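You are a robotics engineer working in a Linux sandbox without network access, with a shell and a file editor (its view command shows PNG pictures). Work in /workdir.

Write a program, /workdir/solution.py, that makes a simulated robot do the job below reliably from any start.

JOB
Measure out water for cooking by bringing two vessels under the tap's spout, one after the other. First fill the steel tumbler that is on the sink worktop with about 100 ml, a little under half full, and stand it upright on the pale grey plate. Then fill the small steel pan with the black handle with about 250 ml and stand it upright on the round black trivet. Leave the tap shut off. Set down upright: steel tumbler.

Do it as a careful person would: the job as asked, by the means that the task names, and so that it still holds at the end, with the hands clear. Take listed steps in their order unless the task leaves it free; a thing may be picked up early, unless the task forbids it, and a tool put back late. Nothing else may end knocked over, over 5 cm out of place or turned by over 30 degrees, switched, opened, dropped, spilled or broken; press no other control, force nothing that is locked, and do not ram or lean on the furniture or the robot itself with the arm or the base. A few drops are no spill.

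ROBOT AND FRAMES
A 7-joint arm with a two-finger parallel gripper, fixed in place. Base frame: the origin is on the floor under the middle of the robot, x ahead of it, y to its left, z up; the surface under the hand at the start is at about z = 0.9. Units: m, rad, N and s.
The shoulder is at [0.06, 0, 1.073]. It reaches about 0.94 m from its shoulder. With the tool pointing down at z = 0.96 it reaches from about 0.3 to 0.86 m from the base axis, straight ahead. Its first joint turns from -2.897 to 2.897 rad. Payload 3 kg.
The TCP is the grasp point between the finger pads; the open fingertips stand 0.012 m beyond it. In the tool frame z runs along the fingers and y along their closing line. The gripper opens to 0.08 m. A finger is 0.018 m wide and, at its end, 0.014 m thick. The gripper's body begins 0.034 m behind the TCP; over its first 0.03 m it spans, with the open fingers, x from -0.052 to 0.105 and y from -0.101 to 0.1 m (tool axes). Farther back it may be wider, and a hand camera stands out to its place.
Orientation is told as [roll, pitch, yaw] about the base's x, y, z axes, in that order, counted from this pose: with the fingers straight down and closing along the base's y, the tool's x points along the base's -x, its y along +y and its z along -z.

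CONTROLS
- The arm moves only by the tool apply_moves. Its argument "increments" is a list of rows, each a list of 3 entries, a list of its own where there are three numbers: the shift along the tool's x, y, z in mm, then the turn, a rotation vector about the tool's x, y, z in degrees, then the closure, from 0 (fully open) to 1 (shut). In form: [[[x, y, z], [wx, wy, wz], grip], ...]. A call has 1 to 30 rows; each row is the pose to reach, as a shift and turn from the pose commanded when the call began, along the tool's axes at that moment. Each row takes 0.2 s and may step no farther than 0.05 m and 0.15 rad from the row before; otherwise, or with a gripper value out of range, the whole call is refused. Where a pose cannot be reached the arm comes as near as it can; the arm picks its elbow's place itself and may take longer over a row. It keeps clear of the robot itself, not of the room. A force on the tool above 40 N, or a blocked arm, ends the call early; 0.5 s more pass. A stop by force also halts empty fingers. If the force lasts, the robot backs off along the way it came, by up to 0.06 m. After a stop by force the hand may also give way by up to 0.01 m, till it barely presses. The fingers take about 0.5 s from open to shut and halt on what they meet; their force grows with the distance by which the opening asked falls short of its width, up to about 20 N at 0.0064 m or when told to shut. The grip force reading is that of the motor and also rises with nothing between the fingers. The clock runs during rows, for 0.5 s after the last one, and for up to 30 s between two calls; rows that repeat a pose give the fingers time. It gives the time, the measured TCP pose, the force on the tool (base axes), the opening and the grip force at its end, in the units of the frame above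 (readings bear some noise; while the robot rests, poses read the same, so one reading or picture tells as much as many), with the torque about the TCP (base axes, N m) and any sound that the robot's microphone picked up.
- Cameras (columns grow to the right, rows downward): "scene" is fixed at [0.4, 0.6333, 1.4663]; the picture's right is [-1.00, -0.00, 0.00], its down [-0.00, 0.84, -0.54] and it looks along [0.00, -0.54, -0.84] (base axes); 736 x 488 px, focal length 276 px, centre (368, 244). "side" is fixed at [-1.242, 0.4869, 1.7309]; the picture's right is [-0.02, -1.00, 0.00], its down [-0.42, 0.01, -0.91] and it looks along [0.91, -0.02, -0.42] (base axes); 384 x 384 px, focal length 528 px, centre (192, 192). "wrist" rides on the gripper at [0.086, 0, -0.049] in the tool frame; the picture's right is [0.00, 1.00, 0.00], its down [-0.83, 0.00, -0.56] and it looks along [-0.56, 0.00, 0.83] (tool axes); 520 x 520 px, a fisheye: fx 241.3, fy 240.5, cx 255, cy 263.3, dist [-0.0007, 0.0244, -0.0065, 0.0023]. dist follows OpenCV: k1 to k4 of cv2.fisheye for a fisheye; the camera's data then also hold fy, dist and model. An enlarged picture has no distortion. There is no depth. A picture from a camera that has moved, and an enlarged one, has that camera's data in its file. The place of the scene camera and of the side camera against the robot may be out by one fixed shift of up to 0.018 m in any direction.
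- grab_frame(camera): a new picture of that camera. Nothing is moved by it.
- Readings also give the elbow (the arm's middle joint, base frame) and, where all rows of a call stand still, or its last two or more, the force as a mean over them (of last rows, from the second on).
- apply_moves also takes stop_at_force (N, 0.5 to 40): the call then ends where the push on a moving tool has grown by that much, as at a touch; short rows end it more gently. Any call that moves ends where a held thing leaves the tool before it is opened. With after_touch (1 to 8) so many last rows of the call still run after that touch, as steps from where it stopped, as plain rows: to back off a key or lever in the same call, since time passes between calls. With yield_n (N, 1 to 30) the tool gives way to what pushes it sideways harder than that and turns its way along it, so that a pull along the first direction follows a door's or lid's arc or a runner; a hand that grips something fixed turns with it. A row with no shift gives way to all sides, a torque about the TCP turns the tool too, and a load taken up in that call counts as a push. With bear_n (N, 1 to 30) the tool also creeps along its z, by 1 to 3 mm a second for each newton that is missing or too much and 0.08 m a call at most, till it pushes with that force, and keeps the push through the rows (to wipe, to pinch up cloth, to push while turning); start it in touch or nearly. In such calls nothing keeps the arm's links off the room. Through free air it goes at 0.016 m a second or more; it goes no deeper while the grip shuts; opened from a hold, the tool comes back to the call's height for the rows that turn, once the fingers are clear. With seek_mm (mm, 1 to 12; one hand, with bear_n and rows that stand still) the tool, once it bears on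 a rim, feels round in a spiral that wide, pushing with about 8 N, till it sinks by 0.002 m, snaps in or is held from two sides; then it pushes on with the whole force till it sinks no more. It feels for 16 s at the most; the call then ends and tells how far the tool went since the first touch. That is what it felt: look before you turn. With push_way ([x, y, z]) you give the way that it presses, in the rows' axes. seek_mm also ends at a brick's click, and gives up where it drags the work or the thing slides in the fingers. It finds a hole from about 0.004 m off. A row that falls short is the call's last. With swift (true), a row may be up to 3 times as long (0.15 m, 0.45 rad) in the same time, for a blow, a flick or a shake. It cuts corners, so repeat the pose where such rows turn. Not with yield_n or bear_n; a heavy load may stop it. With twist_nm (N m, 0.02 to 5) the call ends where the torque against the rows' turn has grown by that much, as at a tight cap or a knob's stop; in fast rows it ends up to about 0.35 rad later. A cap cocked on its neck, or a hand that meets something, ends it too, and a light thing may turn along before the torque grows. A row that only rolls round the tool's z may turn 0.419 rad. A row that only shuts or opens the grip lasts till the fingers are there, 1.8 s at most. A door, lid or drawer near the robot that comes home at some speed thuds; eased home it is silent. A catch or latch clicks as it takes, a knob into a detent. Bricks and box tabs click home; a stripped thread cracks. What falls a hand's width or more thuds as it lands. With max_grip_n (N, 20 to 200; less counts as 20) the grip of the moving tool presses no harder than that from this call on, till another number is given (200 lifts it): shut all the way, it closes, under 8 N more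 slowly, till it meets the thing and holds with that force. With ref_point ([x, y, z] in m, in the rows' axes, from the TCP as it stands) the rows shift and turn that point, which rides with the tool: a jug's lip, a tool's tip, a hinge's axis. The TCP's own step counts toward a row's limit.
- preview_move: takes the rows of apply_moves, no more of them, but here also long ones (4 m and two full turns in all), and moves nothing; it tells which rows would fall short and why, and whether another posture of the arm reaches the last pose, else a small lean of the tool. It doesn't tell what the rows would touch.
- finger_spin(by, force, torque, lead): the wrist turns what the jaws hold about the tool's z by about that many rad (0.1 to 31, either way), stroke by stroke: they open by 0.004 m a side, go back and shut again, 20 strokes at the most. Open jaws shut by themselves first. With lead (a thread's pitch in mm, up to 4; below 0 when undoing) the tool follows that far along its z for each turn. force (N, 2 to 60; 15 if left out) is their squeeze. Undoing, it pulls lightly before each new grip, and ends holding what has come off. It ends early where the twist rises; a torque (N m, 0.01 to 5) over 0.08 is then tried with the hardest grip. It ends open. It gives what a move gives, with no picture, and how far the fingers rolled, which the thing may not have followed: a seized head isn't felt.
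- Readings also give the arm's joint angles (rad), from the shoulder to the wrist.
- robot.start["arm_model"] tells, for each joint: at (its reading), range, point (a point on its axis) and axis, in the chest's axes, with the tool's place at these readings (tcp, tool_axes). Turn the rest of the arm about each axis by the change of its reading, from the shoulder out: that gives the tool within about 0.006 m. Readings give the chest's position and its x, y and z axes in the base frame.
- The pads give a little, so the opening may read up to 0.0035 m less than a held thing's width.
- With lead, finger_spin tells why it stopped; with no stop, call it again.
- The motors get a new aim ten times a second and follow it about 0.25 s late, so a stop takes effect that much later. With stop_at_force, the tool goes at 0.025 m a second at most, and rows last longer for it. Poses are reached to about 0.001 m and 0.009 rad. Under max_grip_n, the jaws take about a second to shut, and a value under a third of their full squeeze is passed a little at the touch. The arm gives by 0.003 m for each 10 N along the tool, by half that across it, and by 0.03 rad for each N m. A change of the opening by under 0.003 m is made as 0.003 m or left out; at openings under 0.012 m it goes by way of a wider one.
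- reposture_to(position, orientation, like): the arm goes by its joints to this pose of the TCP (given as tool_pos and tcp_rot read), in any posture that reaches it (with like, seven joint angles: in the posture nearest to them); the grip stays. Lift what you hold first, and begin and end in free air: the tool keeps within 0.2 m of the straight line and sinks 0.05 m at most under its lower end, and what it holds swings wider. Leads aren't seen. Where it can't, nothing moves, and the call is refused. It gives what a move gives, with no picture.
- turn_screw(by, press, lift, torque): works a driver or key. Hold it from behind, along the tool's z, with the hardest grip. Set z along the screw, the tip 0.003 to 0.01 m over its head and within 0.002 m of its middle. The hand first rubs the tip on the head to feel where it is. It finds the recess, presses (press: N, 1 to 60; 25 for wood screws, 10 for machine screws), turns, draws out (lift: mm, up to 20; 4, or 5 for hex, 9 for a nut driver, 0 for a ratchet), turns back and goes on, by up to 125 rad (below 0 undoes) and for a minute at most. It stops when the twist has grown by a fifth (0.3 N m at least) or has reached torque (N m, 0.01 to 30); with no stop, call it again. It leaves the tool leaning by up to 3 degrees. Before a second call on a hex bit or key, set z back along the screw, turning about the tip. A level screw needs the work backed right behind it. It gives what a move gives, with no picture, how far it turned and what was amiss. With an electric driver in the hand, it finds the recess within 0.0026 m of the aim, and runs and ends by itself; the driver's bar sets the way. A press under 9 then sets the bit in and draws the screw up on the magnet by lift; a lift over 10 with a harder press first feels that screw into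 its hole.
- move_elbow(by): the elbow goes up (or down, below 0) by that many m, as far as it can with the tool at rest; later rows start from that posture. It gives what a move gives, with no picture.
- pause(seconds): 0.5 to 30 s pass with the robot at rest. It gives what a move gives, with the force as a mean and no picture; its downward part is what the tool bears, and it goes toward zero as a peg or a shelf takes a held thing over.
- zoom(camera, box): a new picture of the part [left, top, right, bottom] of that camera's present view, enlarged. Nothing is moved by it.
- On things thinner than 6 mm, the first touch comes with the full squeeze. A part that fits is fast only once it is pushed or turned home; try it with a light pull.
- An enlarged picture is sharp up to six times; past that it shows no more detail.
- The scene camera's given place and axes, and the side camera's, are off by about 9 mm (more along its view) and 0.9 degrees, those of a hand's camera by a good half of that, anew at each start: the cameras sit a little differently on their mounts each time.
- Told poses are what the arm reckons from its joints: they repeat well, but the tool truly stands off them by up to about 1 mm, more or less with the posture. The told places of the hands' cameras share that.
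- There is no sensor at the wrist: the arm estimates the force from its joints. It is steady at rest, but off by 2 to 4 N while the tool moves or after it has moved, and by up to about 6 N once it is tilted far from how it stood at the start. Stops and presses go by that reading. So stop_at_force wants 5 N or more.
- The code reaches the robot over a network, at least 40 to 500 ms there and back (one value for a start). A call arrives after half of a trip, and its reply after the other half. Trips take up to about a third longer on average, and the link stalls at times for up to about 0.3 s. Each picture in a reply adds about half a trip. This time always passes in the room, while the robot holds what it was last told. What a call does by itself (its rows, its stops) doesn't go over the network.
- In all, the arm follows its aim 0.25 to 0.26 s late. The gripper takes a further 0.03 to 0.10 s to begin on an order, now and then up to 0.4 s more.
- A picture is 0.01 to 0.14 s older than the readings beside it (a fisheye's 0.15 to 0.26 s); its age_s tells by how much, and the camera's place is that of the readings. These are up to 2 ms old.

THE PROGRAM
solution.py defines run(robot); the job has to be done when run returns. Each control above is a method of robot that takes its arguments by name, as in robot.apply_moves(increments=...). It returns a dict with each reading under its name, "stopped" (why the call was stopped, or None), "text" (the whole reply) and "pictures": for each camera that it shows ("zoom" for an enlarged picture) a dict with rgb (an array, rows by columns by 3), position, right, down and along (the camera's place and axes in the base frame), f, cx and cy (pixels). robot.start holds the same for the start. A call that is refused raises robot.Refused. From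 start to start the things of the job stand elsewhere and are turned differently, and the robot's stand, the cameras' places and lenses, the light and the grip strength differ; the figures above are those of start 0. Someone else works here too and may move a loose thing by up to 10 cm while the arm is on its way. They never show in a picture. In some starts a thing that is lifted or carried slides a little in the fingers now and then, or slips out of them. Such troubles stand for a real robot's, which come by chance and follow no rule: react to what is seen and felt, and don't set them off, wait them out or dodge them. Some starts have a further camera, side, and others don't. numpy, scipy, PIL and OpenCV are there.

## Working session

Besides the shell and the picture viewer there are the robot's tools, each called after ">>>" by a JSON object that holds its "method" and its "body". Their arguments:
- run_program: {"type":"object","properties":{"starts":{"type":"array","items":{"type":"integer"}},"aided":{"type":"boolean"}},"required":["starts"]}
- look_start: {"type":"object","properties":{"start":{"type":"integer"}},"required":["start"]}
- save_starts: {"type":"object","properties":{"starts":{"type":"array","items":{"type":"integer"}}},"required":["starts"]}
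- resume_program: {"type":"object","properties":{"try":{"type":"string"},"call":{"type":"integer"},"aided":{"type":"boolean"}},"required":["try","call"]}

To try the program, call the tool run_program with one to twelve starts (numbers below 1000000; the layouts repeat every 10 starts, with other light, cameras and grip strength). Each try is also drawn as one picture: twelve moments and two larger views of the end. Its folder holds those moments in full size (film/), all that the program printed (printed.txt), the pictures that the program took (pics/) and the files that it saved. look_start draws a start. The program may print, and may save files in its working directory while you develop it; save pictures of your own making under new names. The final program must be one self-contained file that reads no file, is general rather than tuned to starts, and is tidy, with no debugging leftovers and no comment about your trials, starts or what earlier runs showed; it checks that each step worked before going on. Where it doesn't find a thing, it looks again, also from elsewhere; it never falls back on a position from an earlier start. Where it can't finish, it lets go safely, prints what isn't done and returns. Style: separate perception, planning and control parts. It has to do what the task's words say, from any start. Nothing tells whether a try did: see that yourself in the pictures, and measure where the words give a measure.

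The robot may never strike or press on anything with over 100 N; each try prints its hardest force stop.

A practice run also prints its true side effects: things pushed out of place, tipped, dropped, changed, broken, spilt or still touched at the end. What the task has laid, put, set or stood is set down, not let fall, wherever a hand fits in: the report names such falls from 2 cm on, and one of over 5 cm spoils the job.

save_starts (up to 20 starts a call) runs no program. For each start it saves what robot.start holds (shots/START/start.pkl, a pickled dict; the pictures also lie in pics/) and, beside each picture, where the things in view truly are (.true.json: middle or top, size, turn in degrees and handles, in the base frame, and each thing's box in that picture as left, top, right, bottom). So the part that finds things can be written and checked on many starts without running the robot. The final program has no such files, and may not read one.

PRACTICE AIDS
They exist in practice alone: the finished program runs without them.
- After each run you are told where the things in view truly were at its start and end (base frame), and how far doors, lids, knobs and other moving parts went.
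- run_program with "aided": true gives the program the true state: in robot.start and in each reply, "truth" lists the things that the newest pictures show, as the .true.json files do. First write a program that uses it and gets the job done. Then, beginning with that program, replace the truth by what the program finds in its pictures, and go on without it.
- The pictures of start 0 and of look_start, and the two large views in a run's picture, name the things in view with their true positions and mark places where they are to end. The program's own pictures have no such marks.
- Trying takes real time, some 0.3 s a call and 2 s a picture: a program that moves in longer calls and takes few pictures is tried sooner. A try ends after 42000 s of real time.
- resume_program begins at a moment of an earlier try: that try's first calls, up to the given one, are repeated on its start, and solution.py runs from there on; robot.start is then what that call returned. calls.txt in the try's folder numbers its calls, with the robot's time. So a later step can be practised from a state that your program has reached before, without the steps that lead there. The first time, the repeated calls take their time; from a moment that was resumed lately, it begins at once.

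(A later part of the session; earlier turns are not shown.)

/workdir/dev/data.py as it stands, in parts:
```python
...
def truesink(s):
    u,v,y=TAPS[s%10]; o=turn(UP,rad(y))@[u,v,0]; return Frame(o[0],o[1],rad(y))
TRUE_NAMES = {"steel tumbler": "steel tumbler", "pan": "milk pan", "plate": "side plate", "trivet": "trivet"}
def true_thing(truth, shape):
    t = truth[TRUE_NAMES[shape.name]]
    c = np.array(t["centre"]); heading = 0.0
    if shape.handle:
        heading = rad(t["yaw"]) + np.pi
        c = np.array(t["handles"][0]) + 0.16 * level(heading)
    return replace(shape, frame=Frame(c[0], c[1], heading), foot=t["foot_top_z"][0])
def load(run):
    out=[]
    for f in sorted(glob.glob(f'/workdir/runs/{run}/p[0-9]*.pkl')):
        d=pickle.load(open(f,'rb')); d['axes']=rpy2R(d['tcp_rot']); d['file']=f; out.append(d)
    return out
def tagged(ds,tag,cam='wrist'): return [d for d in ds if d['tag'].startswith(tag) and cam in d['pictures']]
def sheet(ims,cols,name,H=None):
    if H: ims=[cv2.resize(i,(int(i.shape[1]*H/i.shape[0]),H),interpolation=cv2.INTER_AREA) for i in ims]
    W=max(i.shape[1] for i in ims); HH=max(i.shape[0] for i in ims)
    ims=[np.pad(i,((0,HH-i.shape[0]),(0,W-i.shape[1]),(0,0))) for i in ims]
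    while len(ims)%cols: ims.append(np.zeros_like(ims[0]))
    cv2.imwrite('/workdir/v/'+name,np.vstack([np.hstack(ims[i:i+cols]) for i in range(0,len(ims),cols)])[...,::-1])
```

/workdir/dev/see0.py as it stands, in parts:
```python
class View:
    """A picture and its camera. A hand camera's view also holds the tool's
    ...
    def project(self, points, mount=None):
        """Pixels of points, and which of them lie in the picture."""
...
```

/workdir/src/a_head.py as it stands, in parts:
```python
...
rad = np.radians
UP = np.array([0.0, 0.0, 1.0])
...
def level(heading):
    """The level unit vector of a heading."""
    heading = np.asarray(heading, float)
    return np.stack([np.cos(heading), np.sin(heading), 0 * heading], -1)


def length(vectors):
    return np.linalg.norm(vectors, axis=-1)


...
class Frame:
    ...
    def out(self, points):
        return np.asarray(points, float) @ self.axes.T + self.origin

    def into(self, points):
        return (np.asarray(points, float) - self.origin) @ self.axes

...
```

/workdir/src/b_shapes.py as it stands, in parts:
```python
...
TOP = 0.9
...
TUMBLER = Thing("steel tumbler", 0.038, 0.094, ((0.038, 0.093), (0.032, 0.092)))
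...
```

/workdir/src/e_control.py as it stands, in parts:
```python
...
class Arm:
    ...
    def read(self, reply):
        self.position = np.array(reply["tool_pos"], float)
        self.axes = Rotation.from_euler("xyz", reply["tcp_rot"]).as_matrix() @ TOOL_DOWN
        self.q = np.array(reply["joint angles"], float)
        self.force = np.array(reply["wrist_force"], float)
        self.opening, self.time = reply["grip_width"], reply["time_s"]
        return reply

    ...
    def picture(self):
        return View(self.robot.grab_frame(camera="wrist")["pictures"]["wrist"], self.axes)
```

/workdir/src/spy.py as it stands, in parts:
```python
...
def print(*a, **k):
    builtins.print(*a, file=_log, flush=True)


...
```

```bash
cd /workdir; cat src/stub.py src/spy.py dev/see0.py dev/data.py
```

```text
TRUE_NAMES = {"steel tumbler": "steel tumbler", "pan": "milk pan", "plate": "side plate", "trivet": "trivet"}


def true_thing(truth, shape):
    t = truth[TRUE_NAMES[shape.name]]
    c = np.array(t["centre"])
    heading = 0.0
    if shape.handle:
        heading = rad(t["yaw"]) + np.pi
        c = np.array(t["handles"][0]) + 0.16 * level(heading)
    return replace(shape, frame=Frame(c[0], c[1], heading), foot=t["foot_top_z"][0])


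def true_sink(truth):
    t = truth.get("tap spout")
    d = np.subtract(t["pivot"], t["handles"][0])
    return Frame(t["pivot"][0], t["pivot"][1], round(np.arctan2(d[1], d[0]) / rad(45)) * rad(45))


SURVEY = [((-0.36, 0.25, 1.22), 90, 0), ((-0.38, 0.42, 1.2), 0, 0), ((-0.36, 0.28, 1.22), -80, 0), ((-0.35, 0.15, 1.17), -35, 5)]


class Job:
    def __init__(self, robot):
        self.robot = robot
        self.arm = Arm(robot)
        self.planner = Planner(Kinematics(robot.start))
        self.things, self.load = {}, np.zeros((0, 4))
        self.sink = spot_sink([View(robot.start["pictures"]["wrist"], self.arm.axes)])[0]
        self.lever = 0.0
        self.clutter()

    def clutter(self):
        for name, (u, v), r, h in (("bottle", (0, 0.4), 0.04, 0.225), ("mixer", (-0.11, 0.89), 0.11, 0.39), ("sponge", (0, 0.29), 0.05, 0.035)):
            self.things[name] = Thing(name, r, h, frame=Frame(*self.sink.out((u, v, 0))[:2], 0))

    def go(self, options, without=(), speed=0.2):
        hand = np.array(HAND_SPHERES + finger_spheres(self.arm.opening))
        for _ in range(3):
            rooms = [Room(self.sink, self.things.values(), names) for names in ((), without)]
            if abs(self.arm.q[2]) > 0.2 and not len(self.load):
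                kin = self.planner.kinematics
                q = kin.upright(self.arm.q, self.arm.pose)
                centres, radii = kin.spheres(np.linspace(self.arm.q, q, 6), hand)
                gap = (rooms[0].distances(centres) - radii).min()
                print('   upright', np.round(q, 2), 'gap %.3f dev %.3f' % (gap, length(kin.forward(np.linspace(self.arm.q, q, 6))[0] - self.arm.position).max()))
                if gap > 0.025:
                    self.arm.reposture(q)
            route, option = self.planner.best(self.arm.q, self.arm.pose, options, rooms, hand, self.load)
            if self.arm.move(route, speed):
                return option
        raise Trouble("the arm was held up on its way")

    def look(self, tag):
        self.robot.tag = tag
        print(tag)
        view = self.arm.picture()
        for shape in (TUMBLER, PAN, PLATE, TRIVET):
            if TRUE_NAMES[shape.name] in self.robot.truth and shape.name != getattr(self, 'held', None):
                self.things[shape.name] = true_thing(self.robot.truth, shape)
        return view

    def zoom(self, view, point, half, tag):
        self.robot.tag = tag
        x, y = np.clip(view.project(point)[0], half, 519 - half).astype(int).tolist()
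        self.robot.zoom(camera="wrist", box=[x - half, y - half, x + half, y + half])

    def survey(self):
        for i, spec in enumerate(SURVEY):
            self.go([[self.sink.pose(*spec)]])
            view = self.look('survey%d' % i)
        self.sink = true_sink(self.robot.truth)
        self.clutter()
        self.look_at_stream('dry')

    def look_at_stream(self, tag):
        self.go([[self.sink.pose(*SURVEY[-1])]])
        view = self.look('stream_' + tag)
        for _ in range(2 if tag == 'wet' else 1):
            self.zoom(view, self.sink.out(OUTLET - 0.18 * UP), 70, 'zstream_' + tag)

    def lever_angle(self):
        u, _, z = self.sink.into(self.arm.position) - LEVER_HUB
        return np.arctan2(-u, z)

    def turn_lever(self, goal):
        arm = self.arm
        arm.grip(0.04)
        hover, grip = self.go(lever_grips(self.sink, self.lever), without=("lever", "hub"))
        self.look('lever')
        arm.move(grip, 0.05, stop_at_force=10)
        self.look('levergrip')
        arm.grip(0.0)
        hub, axis = self.sink.out(LEVER_HUB), -self.sink.axes[:, 1]
        zero = self.lever_angle() - self.lever
        asked = self.lever
        for _ in range(5):
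            miss = goal - self.lever
            if abs(miss) < rad(0.4) or abs(asked - self.lever) > rad(5.5):
                break
            arm.swing(hub, axis, miss)
            asked += miss
            self.lever = self.lever_angle() - zero
            print('lever asked %.1f is %.1f' % (np.degrees(asked), np.degrees(self.lever)))
        arm.swing(hub, axis, (self.lever - asked) * 0.7)
        arm.grip(0.04)
        arm.relax()
        arm.move(shifted(arm.pose, hover[:3] - grip[:3]), 0.1)
        self.look('leverafter')

    def pick(self, name):
        arm = self.arm
        arm.grip(0.056 if name == "pan" else 0.08)
        for _ in range(3):
            before = self.things[name].place
            option = self.go(vessel_grips(self.things[name]), without=(name,))
            self.look('hover_' + name)
            if length(self.things[name].place - before) < 0.003:
                break
        arm.move(option[1], 0.1)
        self.look('near_' + name)
        arm.move(option[2], 0.05, stop_at_force=10)
        arm.grip(0.0)
        self.look('gripped_' + name)
        vessel = self.things.pop(name)
        self.held = name
        self.load = load_spheres(vessel, arm.pose)
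        arm.move(shifted(arm.pose, 0.04 * UP), 0.05)
        self.look('lifted_' + name)
        return vessel

    def fill(self, vessel, amount):
        arm = self.arm
        beside, under = self.go(fill_poses(self.sink, vessel), without=("stream",), speed=0.15)
        self.look('beside_' + vessel.name)
        arm.move(under, 0.15)
        began, samples = arm.time - 0.55, []
        while True:
            arm.wait(0.5)
            samples.append((arm.time, -arm.force[2]))
            if len(samples) < 4:
                continue
            t, f = np.array(samples).T
            flow = np.polyfit(t, f, 1)[0] / 0.00981
            trip = np.median(np.diff(t)) - 1.0
            left = amount / max(flow, 0.1) - (arm.time - began) - trip - 0.65
            if left < trip + 1.0 or arm.time - began > 90:
                break
        print('flow %.2f left %.2f' % (flow, left))
        _time.sleep(min(max(left, 0), 3))
        arm.move(beside, 0.15)
        print('in stream %.2f' % (arm.time - 0.55 - began))
        self.look('filled_' + vessel.name)

    def stand(self, vessel, support):
        arm = self.arm
        for _ in range(3):
            before = self.things[support].place
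            hover, pose = self.go(stand_poses(vessel, self.things[support]), without=(support,), speed=0.15)
            self.robot.tag = 'scene_over_' + support
            self.robot.grab_frame(camera='scene')
            self.look('over_' + support)
            if length(self.things[support].place - before) < 0.003:
                break
        arm.move(shifted(pose, 0.02 * UP), 0.08)
        arm.move(shifted(pose, -0.015 * UP), 0.02, stop_at_force=7)
        arm.grip(0.056 if vessel.handle else 0.08)
        self.load, self.held = np.zeros((0, 4)), None
        back = shifted(arm.pose, 0.03 * UP if vessel.handle else -0.025 * level(arm.pose[3]))
        arm.move([back, shifted(back, 0.1 * UP)], 0.1)
        self.look('stood_' + vessel.name)
        c = self.things[vessel.name].place
        self.go([[np.r_[c + 0.18 * UP + 0.075 * level(yaw), yaw, 0]] for yaw in rad(np.arange(0, 360, 30))])
        view = self.look('level_' + vessel.name)
        self.zoom(view, c + 0.06 * UP, 110 if vessel.handle else 80, 'zlevel_' + vessel.name)


def run(robot):
    job = Job(Spy(robot))
    job.survey()
    job.turn_lever(rad(6.5))
    job.look_at_stream('wet')
    for name, amount, support in (("steel tumbler", 100, "plate"), ("pan", 250, "trivet")):
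        vessel = job.pick(name)
        job.fill(vessel, amount)
        job.stand(vessel, support)
    job.turn_lever(rad(-1.5))
    job.look_at_stream('shut')

import pickle, time as _time, builtins
_log = open('log.txt', 'w')


def print(*a, **k):
    builtins.print(*a, file=_log, flush=True)


class Spy:
    """Development wrapper: logs calls and saves pictures."""
    def __init__(self, robot):
        self.robot, self.start, self.Refused = robot, robot.start, robot.Refused
        self.truth, self.n, self.t0, self.tag = {}, 0, _time.time(), ''
        self.note('start', robot.start, {})

    def note(self, name, o, kw):
        extra = {k: v for k, v in kw.items() if k != 'increments'}
        if 'tool_pos' not in o:
            print('  #%d %s (%.0fs) %s' % (self.n, name, _time.time() - self.t0, extra))
            o = dict({k: v for k, v in self.last.items() if k not in ('pictures', 'truth', 'text')}, **o)
        else:
            self.last = o
            print('  #%d %s t %.1f (%.0fs) p %s r %s F %s T %s w %s %s q %s %s %s' % (
            self.n, name[:5], o['time_s'], _time.time() - self.t0, o['tool_pos'], o['tcp_rot'], o['wrist_force'], o['ft_torque'], o['grip_width'],
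            o['finger_force'], np.round(o['joint angles'], 2).tolist(), extra or '', o.get('stopped') or ''))
        for line in o['text'].split('\n'):
            if any(w in line for w in ('sound', 'hear', 'short', 'thud', 'micro')): print('      TEXT', line)
        for t in o.get('truth') or []:
            old = self.truth.get(t['name'])
            self.truth[t['name']] = t
            if old and (np.abs(np.subtract(old['centre'], t['centre'])).max() > 0.0025 or abs(old.get('now', 0) - t.get('now', 0)) > 0.05 or abs(old.get('tilt', 0) - t.get('tilt', 0)) > 1):
                from scipy.spatial.transform import Rotation as R
                axes = R.from_euler('xyz', o['tcp_rot']).as_matrix() @ TOOL_DOWN
                print('      TRUE', t['name'], t['centre'], 'tilt', t.get('tilt'), 'yaw', t.get('yaw'), 'now', t.get('now'), 'in tool', np.round((np.array(t['centre']) - o['tool_pos']) @ axes, 3))
        if o.get('pictures'):
            pickle.dump(dict(o, tag=self.tag, known=dict(self.truth)), open('p%03d.pkl' % self.n, 'wb'))
        self.n += 1

    def __getattr__(self, name):
        def call(**kw):
            o = getattr(self.robot, name)(**kw)
            self.note(name, o, kw)
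            return o
        return call


class View:
    """A picture and its camera. A hand camera's view also holds the tool's
    axes, in which the error of its mount stays the same."""

    def __init__(self, picture, tool=None):
        self.rgb = np.asarray(picture["rgb"])
        self.data = picture
        self.tool = tool
        self.shade = cv2.GaussianBlur(np.log(self.rgb + np.float32(12)), (0, 0), 0.7)

    def camera(self, mount):
        position = np.array(self.data["position"], float)
        axes = np.array([self.data[k] for k in ("right", "down", "along")], float).T
        if self.tool is None or mount is None:
            return position, axes
        twist = Rotation.from_rotvec(self.tool @ mount[3:]).as_matrix()
        return position + self.tool @ mount[:3], twist @ axes

    def project(self, points, mount=None):
        """Pixels of points, and which of them lie in the picture."""
        position, axes = self.camera(mount)
        data, rays = self.data, points - position
        x, y, z = np.moveaxis(rays @ axes, -1, 0)
        off = np.hypot(x, y) + 1e-9
        angle = np.arctan2(off, z)
        if data.get("model") == "fisheye":
            bent = angle * np.polyval([*data["dist"][::-1], 1], angle ** 2)
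            seen = angle < 1.05
        else:
            bent, seen = np.tan(np.minimum(angle, 1.4)), angle < 1.4
        pixels = np.stack([data["cx"] + data["f"] * bent * x / off,
                           data["cy"] + data.get("fy", data["f"]) * bent * y / off], -1)
        seen &= ((pixels > 2) & (pixels < np.array(self.rgb.shape[1::-1]) - 3)).all(-1)
        if self.tool is not None:
            seen &= rays @ self.tool[:, 2] > -0.3 * (rays @ self.tool[:, 0])
        return pixels, seen

    def sample(self, image, pixels):
        """The image at a two-dimensional array of pixels."""
        return cv2.remap(image, pixels.astype(np.float32), None, cv2.INTER_LINEAR,
                         borderMode=cv2.BORDER_REPLICATE)


class Grid:
    """Cells on level planes, for seeing the pictures as if from above."""

    def __init__(self, frame, low, high, step):
        self.step = step
        u, v = (np.arange(a, b, step) for a, b in zip(low, high))
        self.cells = frame.out(np.stack(np.meshgrid(u, v, 0.0, indexing="ij"), -1)[:, :, 0])

    def edges(self, views, height, mount=None):
        """Each cell's edge as a complex number of twice the normal's angle,
        near 1 in size where all views that see the cell agree on it."""
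        total, count = 0, 0
        for view in views:
            pixels, seen = view.project(self.cells + height * UP, mount)
            image = cv2.GaussianBlur(view.sample(view.shade, pixels), (0, 0), 0.9)
            du, dv = np.gradient(image, axis=(0, 1))
            tensor = ((du + 1j * dv) ** 2).mean(-1)
            total = total + seen * tensor / (np.abs(tensor) + EDGE_FLOOR ** 2)
            count = count + seen
        return total / np.maximum(count, min(len(views), 2))

    def match(self, edges, points, normals):
        """How well an outline fits the edges, with its origin at each cell."""
        cells = np.round(points / self.step).astype(int)
        half = np.abs(cells).max()
        stamp = np.zeros((2 * half + 1,) * 2, complex)
        np.add.at(stamp, tuple((cells + half).T), (normals @ [1, 1j]) ** 2 / len(cells))
        return sum(cv2.filter2D(np.float32(part(edges)), -1, np.float32(part(stamp)),
                                borderType=cv2.BORDER_CONSTANT) for part in (np.real, np.imag))


EDGE_FLOOR = 0.03


def rounded_box(low, high, corner, step=0.006):
    """Points and normals round a box with rounded corners, in the plane."""
    (u0, v0), (u1, v1) = np.add(low, corner), np.subtract(high, corner)
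    hubs = np.array([(u1, v1), (u0, v1), (u0, v0), (u1, v0)])
    points, normals = [], []
    for i, hub in enumerate(hubs):
        arc = level(np.pi / 2 * (i + np.arange(0, 1, step / (1.57 * corner))))[:, :2]
        side, normal = hubs[(i + 1) % 4] - hub, level(np.pi / 2 * (i + 1))[:2]
        along = np.arange(0, 1, step / np.linalg.norm(side))[:, None]
        points += [hub + corner * arc, hub + corner * normal + along * side]
        normals += [arc, np.tile(normal, (len(along), 1))]
    return np.concatenate(points), np.concatenate(normals)


FLANGE = ((-0.458, -0.243), (0.04, 0.243), 0.015)
BASIN = ((-0.422, -0.205), (-0.06, 0.205), 0.04)
BACK_WALL, FRONT_EDGE, SIDE_WALL = 0.057, -0.548, -0.303


def spot_sink(views):
    """The sink's frame, roughly, and how well its outline fitted."""
    grid = Grid(Frame(0, 0, 0), (-0.6, -1.2), (1.5, 1.2), 0.007)
    edges = sum(grid.edges([view], TOP) for view in views)
    edges = cv2.GaussianBlur(edges.real, (0, 0), 1.2) + 1j * cv2.GaussianBlur(edges.imag, (0, 0), 1.2)
    rim = rounded_box((FRONT_EDGE, SIDE_WALL), (BACK_WALL, 0.7), 0.004)
    rim = [part[rim[0][:, 1] < 0.4] for part in rim]
    points, normals = map(np.concatenate, zip(rounded_box(*FLANGE), rounded_box(*BASIN), rim))
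    best = []
    for heading in rad(np.arange(-100, 101, 2.0)):
        axes = turn(UP, heading)[:2, :2]
        fit = grid.match(edges, points @ axes.T, normals @ axes.T)
        fit[grid.cells @ level(heading) < -FRONT_EDGE] = 0
        cell = grid.cells.reshape(-1, 3)[fit.argmax()]
        best.append((fit.max(), cell[0], cell[1], heading))
    score, *place = max(best)
    return Frame(*place), score, np.array(best)
import pickle,glob,time,sys
from lib0 import rpy2R
exec(open('/workdir/src/a_head.py').read()); exec(open('/workdir/src/b_shapes.py').read())
TAPS={1:(0.788,-0.189,0),3:(0.788,-0.239,0),7:(0.788,-0.239,0),9:(0.788,-0.239,0),0:(0.838,-0.238,45),2:(0.838,-0.238,45),5:(0.838,-0.238,45),4:(0.838,-0.188,45),8:(0.888,-0.188,45),6:(0.888,-0.238,45)}
def truesink(s):
    u,v,y=TAPS[s%10]; o=turn(UP,rad(y))@[u,v,0]; return Frame(o[0],o[1],rad(y))
TRUE_NAMES = {"steel tumbler": "steel tumbler", "pan": "milk pan", "plate": "side plate", "trivet": "trivet"}
def true_thing(truth, shape):
    t = truth[TRUE_NAMES[shape.name]]
    c = np.array(t["centre"]); heading = 0.0
    if shape.handle:
        heading = rad(t["yaw"]) + np.pi
        c = np.array(t["handles"][0]) + 0.16 * level(heading)
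    return replace(shape, frame=Frame(c[0], c[1], heading), foot=t["foot_top_z"][0])
def load(run):
    out=[]
    for f in sorted(glob.glob(f'/workdir/runs/{run}/p[0-9]*.pkl')):
        d=pickle.load(open(f,'rb')); d['axes']=rpy2R(d['tcp_rot']); d['file']=f; out.append(d)
    return out
def tagged(ds,tag,cam='wrist'): return [d for d in ds if d['tag'].startswith(tag) and cam in d['pictures']]
def sheet(ims,cols,name,H=None):
    if H: ims=[cv2.resize(i,(int(i.shape[1]*H/i.shape[0]),H),interpolation=cv2.INTER_AREA) for i in ims]
    W=max(i.shape[1] for i in ims); HH=max(i.shape[0] for i in ims)
    ims=[np.pad(i,((0,HH-i.shape[0]),(0,W-i.shape[1]),(0,0))) for i in ims]
    while len(ims)%cols: ims.append(np.zeros_like(ims[0]))
    cv2.imwrite('/workdir/v/'+name,np.vstack([np.hstack(ims[i:i+cols]) for i in range(0,len(ims),cols)])[...,::-1])
```

```bash
cd /workdir/dev; cat > s1.py <<'E'
exec(open('data.py').read())
for s in (21,22):
    ds=load(f'017_start{s}')
    print([(d['tag'],list(d['pictures'])) for d in ds])
    ims=[d['pictures']['wrist']['rgb'] for d in ds if 'wrist' in d['pictures']]
    sheet(ims,4,f'm{s}.png')
E
python3 s1.py; cat /workdir/dev/e8.py
```

```text
[('', ['scene', 'wrist', 'side']), ('survey0', ['wrist']), ('survey1', ['wrist']), ('survey2', ['wrist']), ('survey3', ['wrist']), ('hover_steel tumbler', ['wrist']), ('near_steel tumbler', ['wrist']), ('hover_pan', ['wrist']), ('near_pan', ['wrist']), ('lever', ['wrist']), ('lever', ['scene'])]
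[('', ['scene', 'wrist', 'side']), ('survey0', ['wrist']), ('survey1', ['wrist']), ('survey2', ['wrist']), ('survey3', ['wrist']), ('hover_steel tumbler', ['wrist']), ('near_steel tumbler', ['wrist']), ('hover_pan', ['wrist']), ('near_pan', ['wrist']), ('lever', ['wrist']), ('lever', ['scene'])]

def run(robot):
    job = Job(Spy(robot))
    arm = job.arm
    job.survey()
    for name in ('steel tumbler', 'pan'):
        arm.grip(0.056 if name == "pan" else 0.08)
        option = job.go(vessel_grips(job.things[name]), without=(name,))
        job.look('hover_' + name)
        arm.move(option[1], 0.1)
        job.look('near_' + name)
        arm.move(option[0], 0.15)
    arm.grip(0.04)
    hover, grip = job.go(lever_grips(job.sink, 0), without=("lever", "hub"))
    job.look('lever')
    job.robot.grab_frame(camera='scene')
```

View /workdir/v/m21.png

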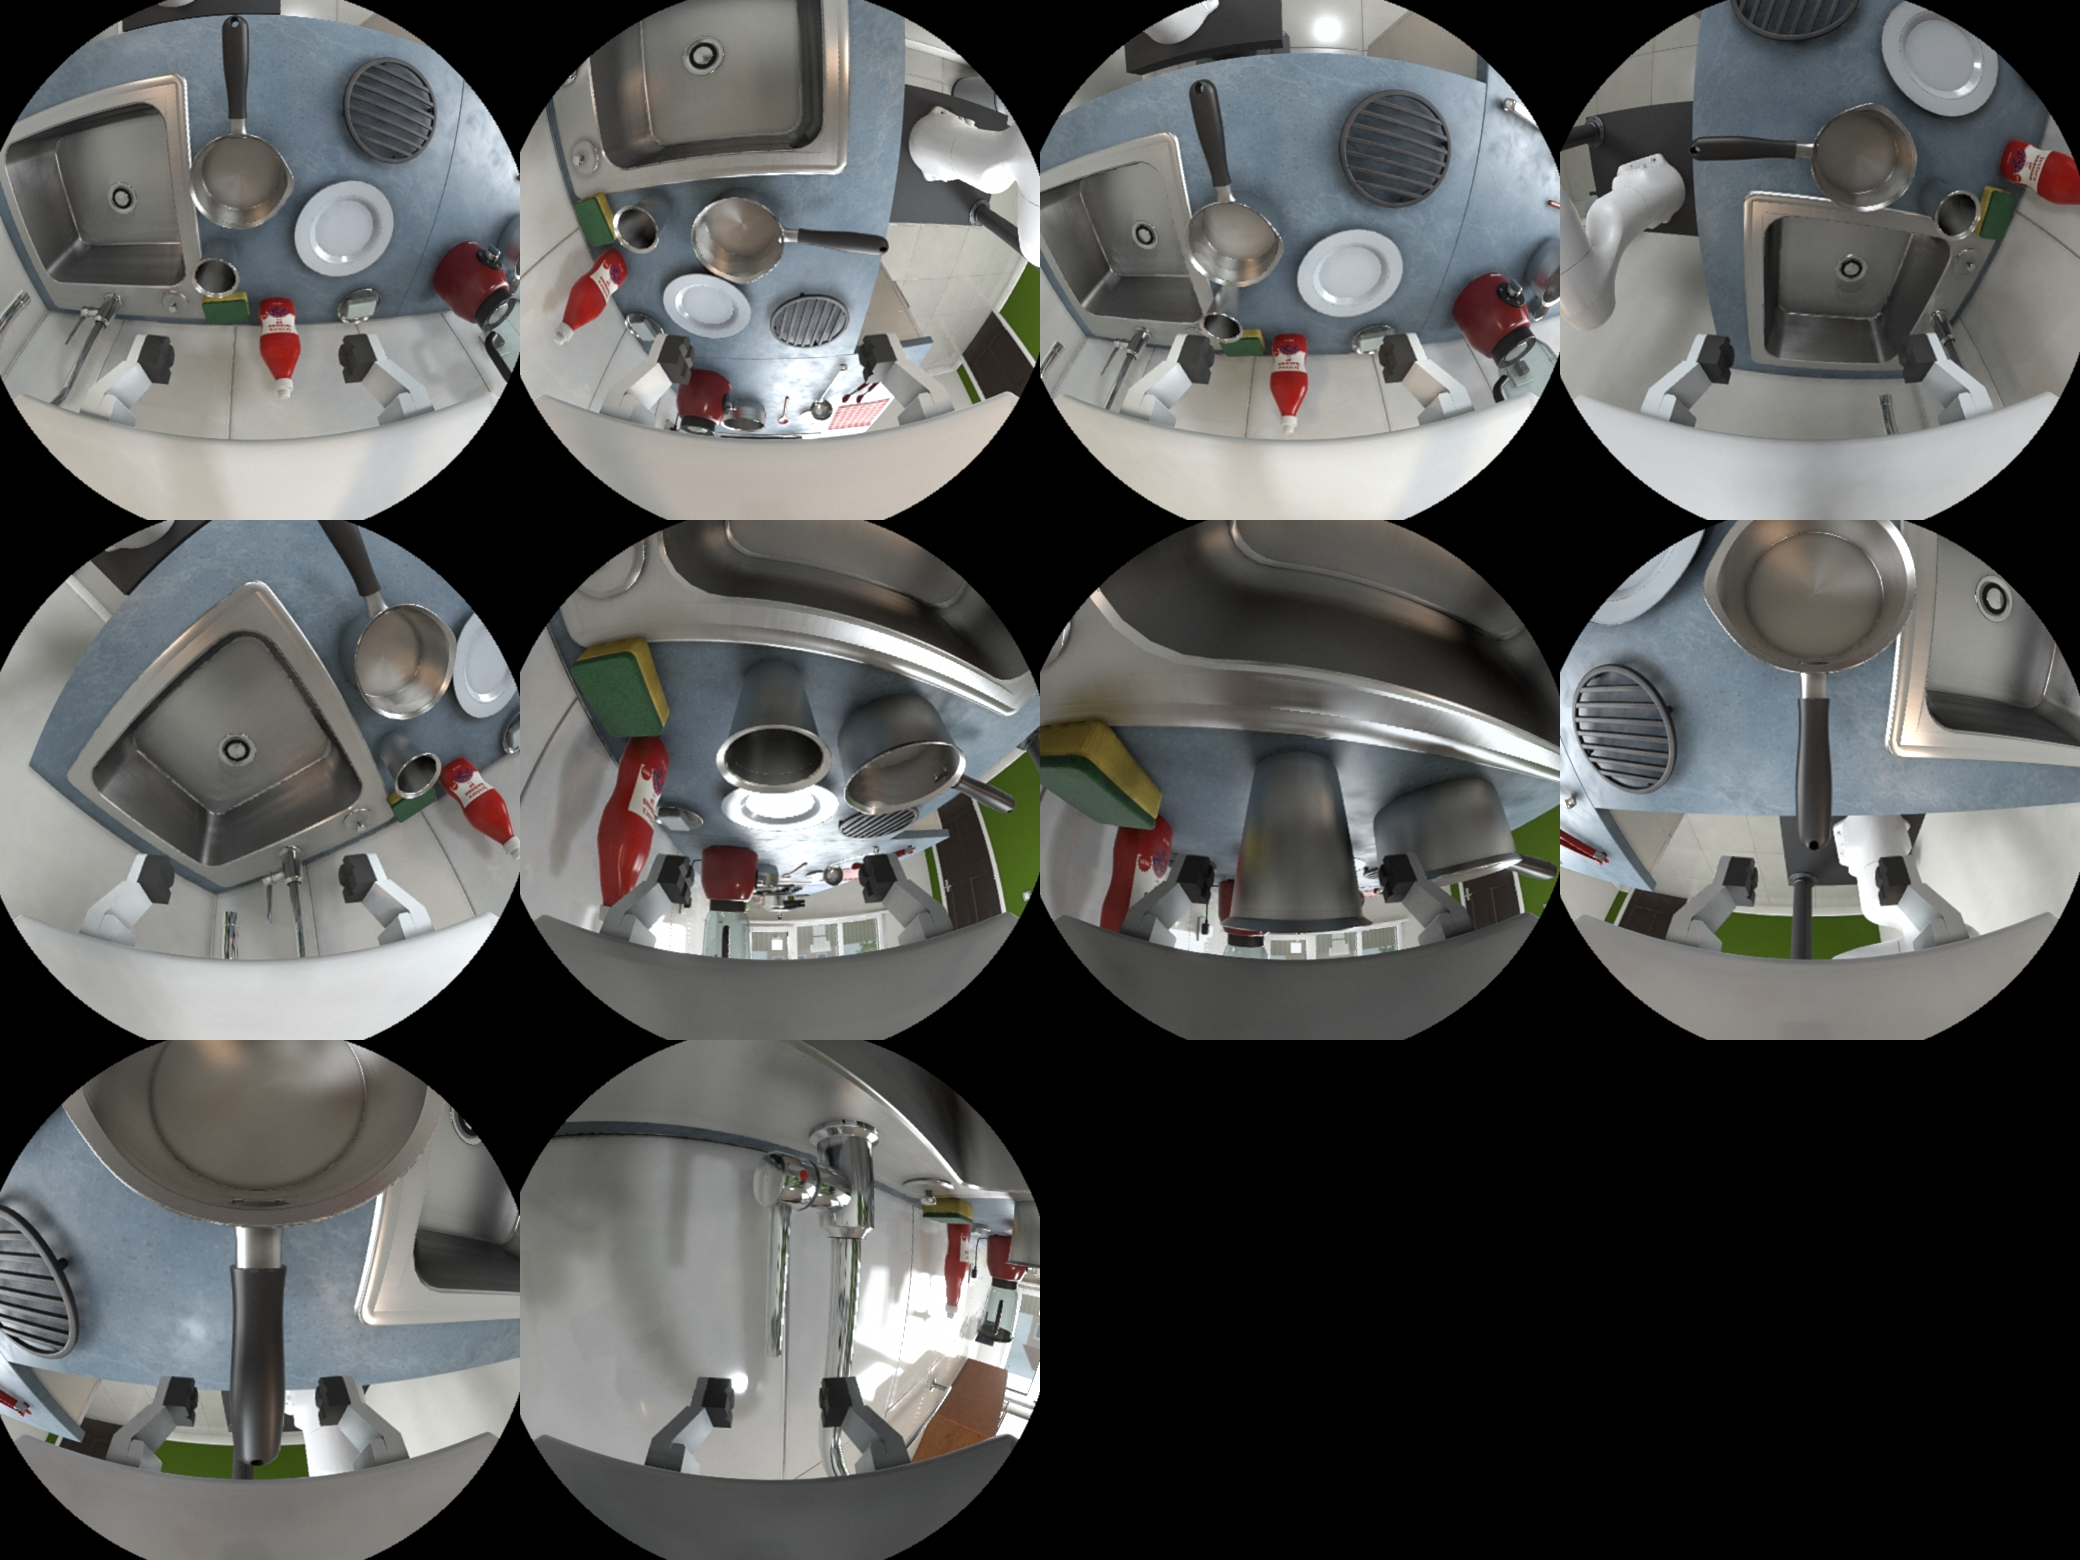

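```bash
cd /workdir/dev; cat > s2.py <<'E'
exec(open('data.py').read())
names=set()
for s in range(20,30):
    ds=load(f'017_start{s}'); sink=truesink(s)
    k=ds[-1]['known']
    print(s,{n:(np.round(sink.into(t['centre']),3).tolist()) for n,t in k.items() if np.abs(sink.into(t['centre'])[1])<1.0 and n not in TRUE_NAMES.values()} if s<23 else {n:(np.round(sink.into(t['centre']),3).tolist()) for n,t in k.items() if 'bottle' in n or 'mix' in n or 'blend' in n or 'liquid' in n})
k=ds[-1]['known']
for n,t in k.items(): print(n,{a:b for a,b in t.items() if a in('size','foot_top_z','size_mm','extent')})
print(ds[1]['pictures']['wrist'].keys())
E
python3 s2.py
```

```text
20 {'tap spout': [-0.078, -0.0, 1.172], 'washing-up liquid': [0.002, 0.398, 1.012], 'plug': [-0.006, 0.168, 0.916], 'sponge': [-0.004, 0.289, 0.918], 'dish-wash bar': [0.007, 0.598, 0.915], 'steel soap dish': [0.007, 0.598, 0.907], 'tap lever': [-0.0, -0.06, 0.972]}
21 {'washing-up liquid': [0.002, 0.399, 1.012], 'tap spout': [-0.078, 0.0, 1.172], 'sponge': [-0.003, 0.29, 0.918], 'plug': [-0.006, 0.169, 0.916], 'tap lever': [0.0, -0.059, 0.972], 'dish-wash bar': [0.007, 0.599, 0.915], 'steel soap dish': [0.007, 0.599, 0.907]}
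22 {'tap spout': [-0.078, -0.0, 1.172], 'washing-up liquid': [0.002, 0.398, 1.012], 'plug': [-0.006, 0.168, 0.916], 'sponge': [-0.004, 0.289, 0.918], 'tap lever': [-0.0, -0.06, 0.972], 'dish-wash bar': [0.007, 0.598, 0.915], 'steel soap dish': [0.007, 0.598, 0.907]}
23 {'washing-up liquid': [0.002, 0.399, 1.012]}
24 {'washing-up liquid': [0.001, 0.398, 1.012]}
25 {'washing-up liquid': [0.002, 0.398, 1.012]}
26 {'washing-up liquid': [0.002, 0.398, 1.012]}
27 {'mixer lid': [-0.098, 0.869, 1.262], 'mixer jar': [-0.098, 0.844, 1.153], 'washing-up liquid': [0.002, 0.399, 1.012]}
28 {'washing-up liquid': [0.002, 0.398, 1.012]}
29 {'washing-up liquid': [0.002, 0.399, 1.012]}
steel tumbler {'size': [0.078, 0.076, 0.094], 'foot_top_z': [0.9, 0.994]}
side plate {'size': [0.196, 0.196, 0.022], 'foot_top_z': [0.9, 0.922]}
milk pan {'size': [0.288, 0.145, 0.098], 'foot_top_z': [0.9, 0.998]}
trivet {'size': [0.18, 0.18, 0.018], 'foot_top_z': [0.9, 0.918]}
tap spout {}
washing-up liquid {'size': [0.078, 0.05, 0.225], 'foot_top_z': [0.9, 1.125]}
plug {'size': [0.068, 0.068, 0.027], 'foot_top_z': [0.902, 0.929]}
sponge {}
dish-wash bar {'size': [0.072, 0.048, 0.022], 'foot_top_z': [0.904, 0.926]}
steel soap dish {'size': [0.112, 0.109, 0.015], 'foot_top_z': [0.9, 0.915]}
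tap lever {}
dict_keys(['position', 'right', 'down', 'along', 'f', 'cx', 'cy', 'fy', 'dist', 'model', 'age_s', 'rgb'])
```

```bash
cd /workdir/dev; cat > s3.py <<'E'
exec(open('data.py').read())
ims=[]
for s in (20,23,24,26):
    ds=load(f'017_start{s}')
    rgb=tagged(ds,'survey1')[0]['pictures']['wrist']['rgb']
    L=cv2.GaussianBlur(np.log(rgb+np.float32(12)),(0,0),0.7)
    blue=L[...,2]-L[...,0]
    ims+= [rgb[:420], np.repeat(np.clip(blue*250+100,0,255).astype(np.uint8)[:420,:,None],3,2)]
sheet(ims,4,'m.png')
E
python3 s3.py
```

```text
(no output)
```

View /workdir/v/m.png

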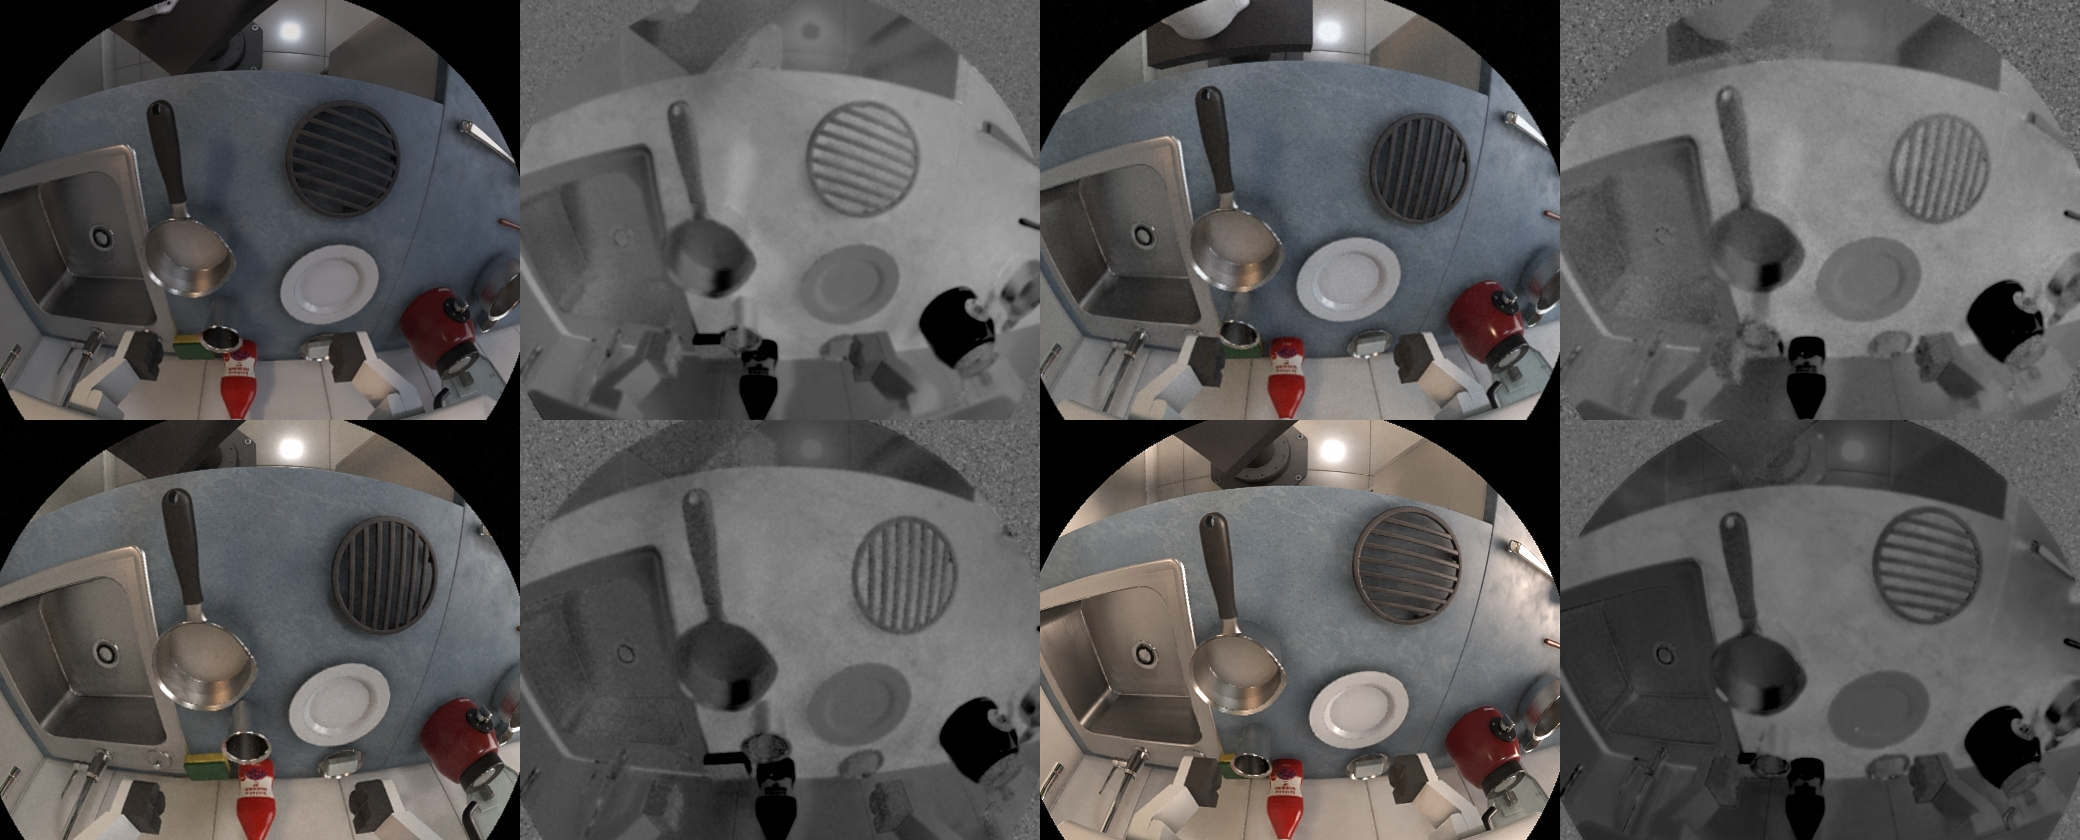

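```bash
cd /workdir/dev; cat > s4.py <<'E'
exec(open('data.py').read()); exec(open('see0.py').read())
ims=[]
for tag,half in (('survey0',40),('survey3',40),('hover_steel',90),('near_steel',130)):
  for s in range(20,30):
    ds=load(f'017_start{s}')
    d=tagged(ds,tag)[0]; v=View(d['pictures']['wrist'],d['axes'])
    t=true_thing(d['known'],TUMBLER)
    c=v.project(t.place+(0.05 if 'near' in tag else 0.08)*UP)[0]
    ims.append(cv2.resize(cv2.getRectSubPix(v.rgb,(2*half,2*half),tuple(c)),(200,200),interpolation=cv2.INTER_CUBIC))
sheet(ims,10,'m.png')
E
python3 s4.py
```

```text
(no output)
```

View /workdir/v/m.png

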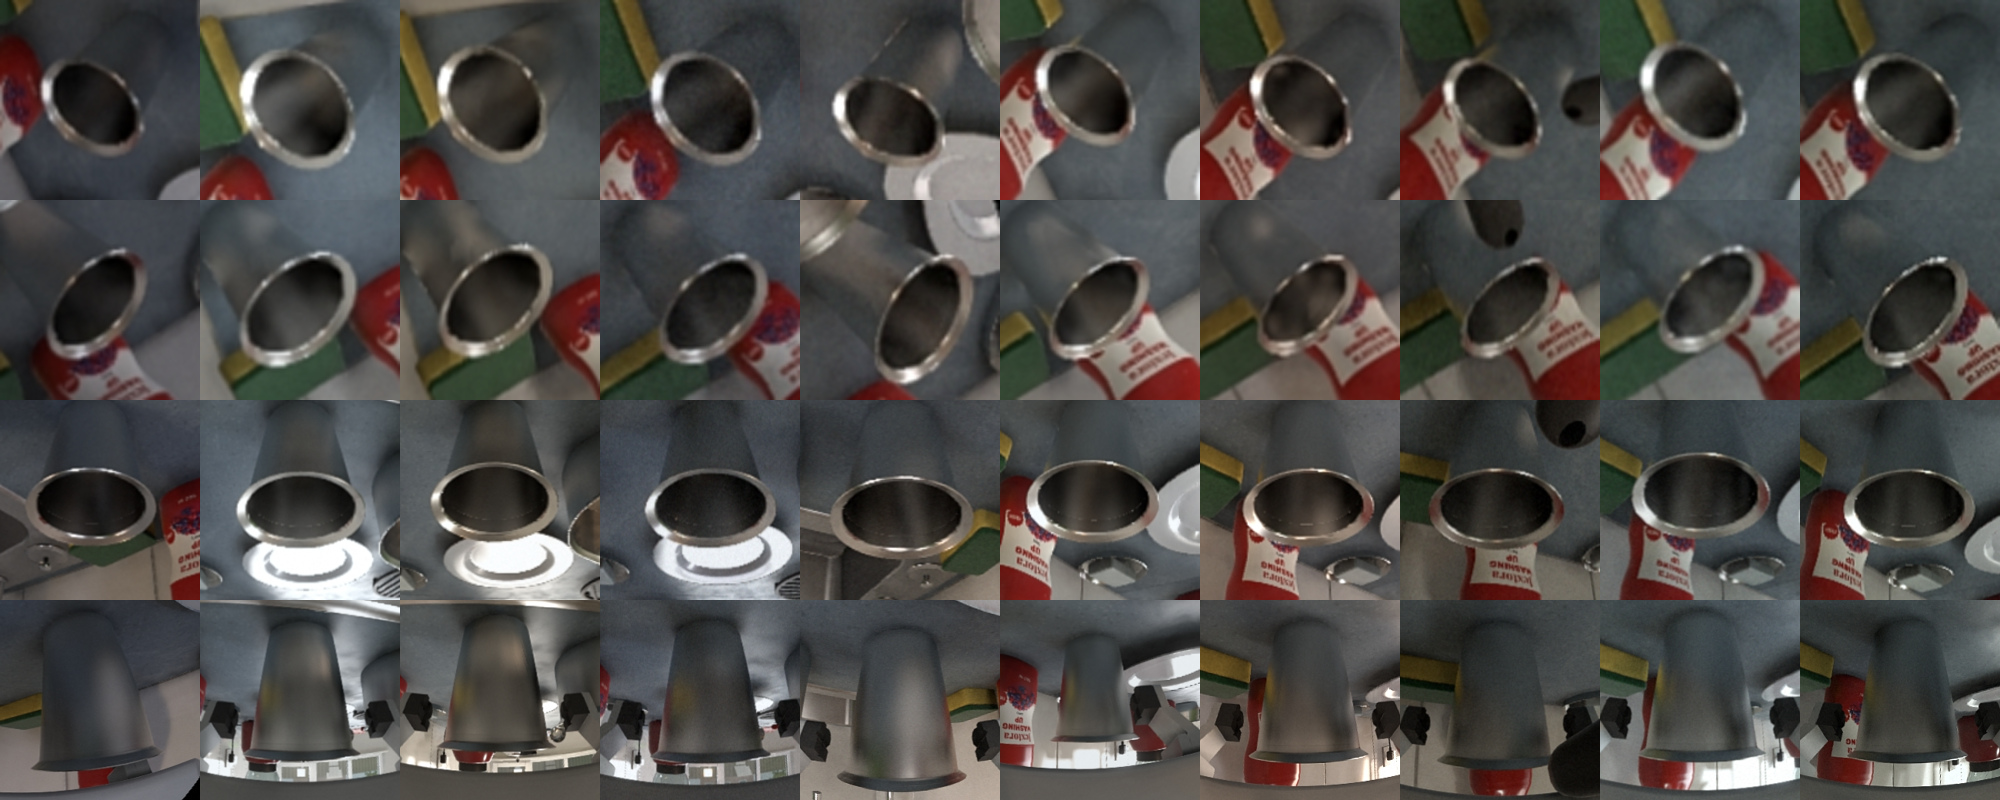

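```bash
cd /workdir/dev; cat > see1.py <<'E'
BLUE, LIGHT = np.array([-1.0, 0.0, 1.0]), np.full(3, 1 / 3)

@dataclass
class Edge:
    points: np.ndarray
    cue: np.ndarray = None

def ring(radius, height, cue, span=(0,360), n=48):
    return Edge(radius * level(rad(np.linspace(*span, n, endpoint=False)+0.0)) + height * UP, cue)

def line(a, b, cue, step=0.01):
    return Edge(np.linspace(a, b, int(length(np.subtract(a, b)) / step) + 2), cue)

class View:
    def __init__(self, picture, tool=None):
        self.rgb = np.asarray(picture["rgb"])
        self.data = picture
        self.tool = tool
        self.shade = cv2.GaussianBlur(np.log(self.rgb + np.float32(12)), (0, 0), 0.7)

    def camera(self, mount):
        position = np.array(self.data["position"], float)
        axes = np.array([self.data[k] for k in ("right", "down", "along")], float).T
        if self.tool is None or mount is None:
            return position, axes
        twist = Rotation.from_rotvec(self.tool @ mount[3:]).as_matrix()
        return position + self.tool @ mount[:3], twist @ axes

    def project(self, points, mount=None):
        position, axes = self.camera(mount)
        data, rays = self.data, points - position
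        x, y, z = np.moveaxis(rays @ axes, -1, 0)
        off = np.hypot(x, y) + 1e-9
        angle = np.arctan2(off, z)
        if data.get("model") == "fisheye":
            bent = angle * np.polyval([*data["dist"][::-1], 1], angle ** 2)
            seen = angle < 1.05
        else:
            bent, seen = np.tan(np.minimum(angle, 1.4)), angle < 1.4
        pixels = np.stack([data["cx"] + data["f"] * bent * x / off,
                           data["cy"] + data.get("fy", data["f"]) * bent * y / off], -1)
        seen &= ((pixels > 2) & (pixels < np.array(self.rgb.shape[1::-1]) - 3)).all(-1)
        if self.tool is not None:
            seen &= rays @ self.tool[:, 2] > -0.3 * (rays @ self.tool[:, 0])
        return pixels, seen

    def sample(self, pixels):
        return cv2.remap(self.shade, pixels.astype(np.float32), None, cv2.INTER_LINEAR, borderMode=cv2.BORDER_REPLICATE)

    def trace(self, points, cue, reach, mount=None):
        pixels, seen = self.project(points, mount)
        along = np.gradient(pixels, axis=0)
        normals = along[:, ::-1] * [-1, 1] / (length(along)[:, None] + 1e-9)
        steps = np.arange(-reach - 1, reach + 1.01, 0.25)
        shades = sum(self.sample(pixels[:, None] + steps[:, None] * normals[:, None] + side * normals[:, None, ::-1] * [1, -1]) for side in (-1, 0, 1)) / 3
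        rise = shades[:, 8:] - shades[:, :-8]
        rise = length(rise) / 3 ** 0.5 if cue is None else rise @ cue
        steps = steps[4:-4]
        best = (rise * (1 - 0.4 * (steps / reach) ** 2)).argmax(1)
        # climb to the peak
        rows = np.arange(len(best))
        for _ in range(3):
            near = np.clip(best[:, None] + [-1, 0, 1], 0, len(steps) - 1)
            best = near[rows, rise[rows[:, None], near].argmax(1)]
        strength = rise[rows, best] * seen * (np.abs(steps[best]) < reach)
        return pixels + steps[best, None] * normals, normals, strength, steps[best]
E
cat > c1.py <<'E'
exec(open('data.py').read()); exec(open('see1.py').read())
def sink_edges(p):
    u0,u1,v0,v1,z,front,back,side=p
    return [Edge(np.linspace(a,b,n),c) for a,b,n,c in (
      ((u0,v1-.02,z),(u0,v0+.02,z),40,BLUE),((u0+.02,v0,z),(u1-.02,v0,z),40,BLUE),((u1,v0+.02,z),(u1,v1-.02,z),40,BLUE),((u1-.02,v1,z),(u0+.02,v1,z),40,BLUE),
      ((front,.7,TOP),(front,side+.01,TOP),80,-BLUE),((front+.01,side,TOP),(back-.01,side,TOP),40,-BLUE),((back,side+.01,TOP),(back,.7,TOP),80,-BLUE))]
p0=np.array([-0.458,0.04,-0.243,0.243,0.901,-0.548,0.057,-0.303])
def draw(v,items,mount,sc=2):
    im=cv2.resize(v.rgb,None,fx=sc,fy=sc,interpolation=cv2.INTER_CUBIC)
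    for pts,cue in items:
        px,seen=v.project(pts,mount); f,n,st,off=v.trace(pts,cue,3,mount)
        for a,b,s,k in zip(px,f,seen,st):
            if s:
                cv2.circle(im,tuple(((a+.5)*sc).astype(int).tolist()),1,(255,255,0) if k>0.06 else (255,0,255),-1)
    return im
if __name__=='__main__':
  ims=[]
  for s in (21,):
    ds=load(f'017_start{s}'); sink=truesink(s)
    for d in tagged(ds,'survey'):
        v=View(d['pictures']['wrist'],d['axes'])
        items=[(sink.out(e.points),e.cue) for e in sink_edges(p0)]
        ims.append(draw(v,items,None)[:900])
  sheet(ims,2,'m.png')
E
python3 c1.py
```

```text
(no output)
```

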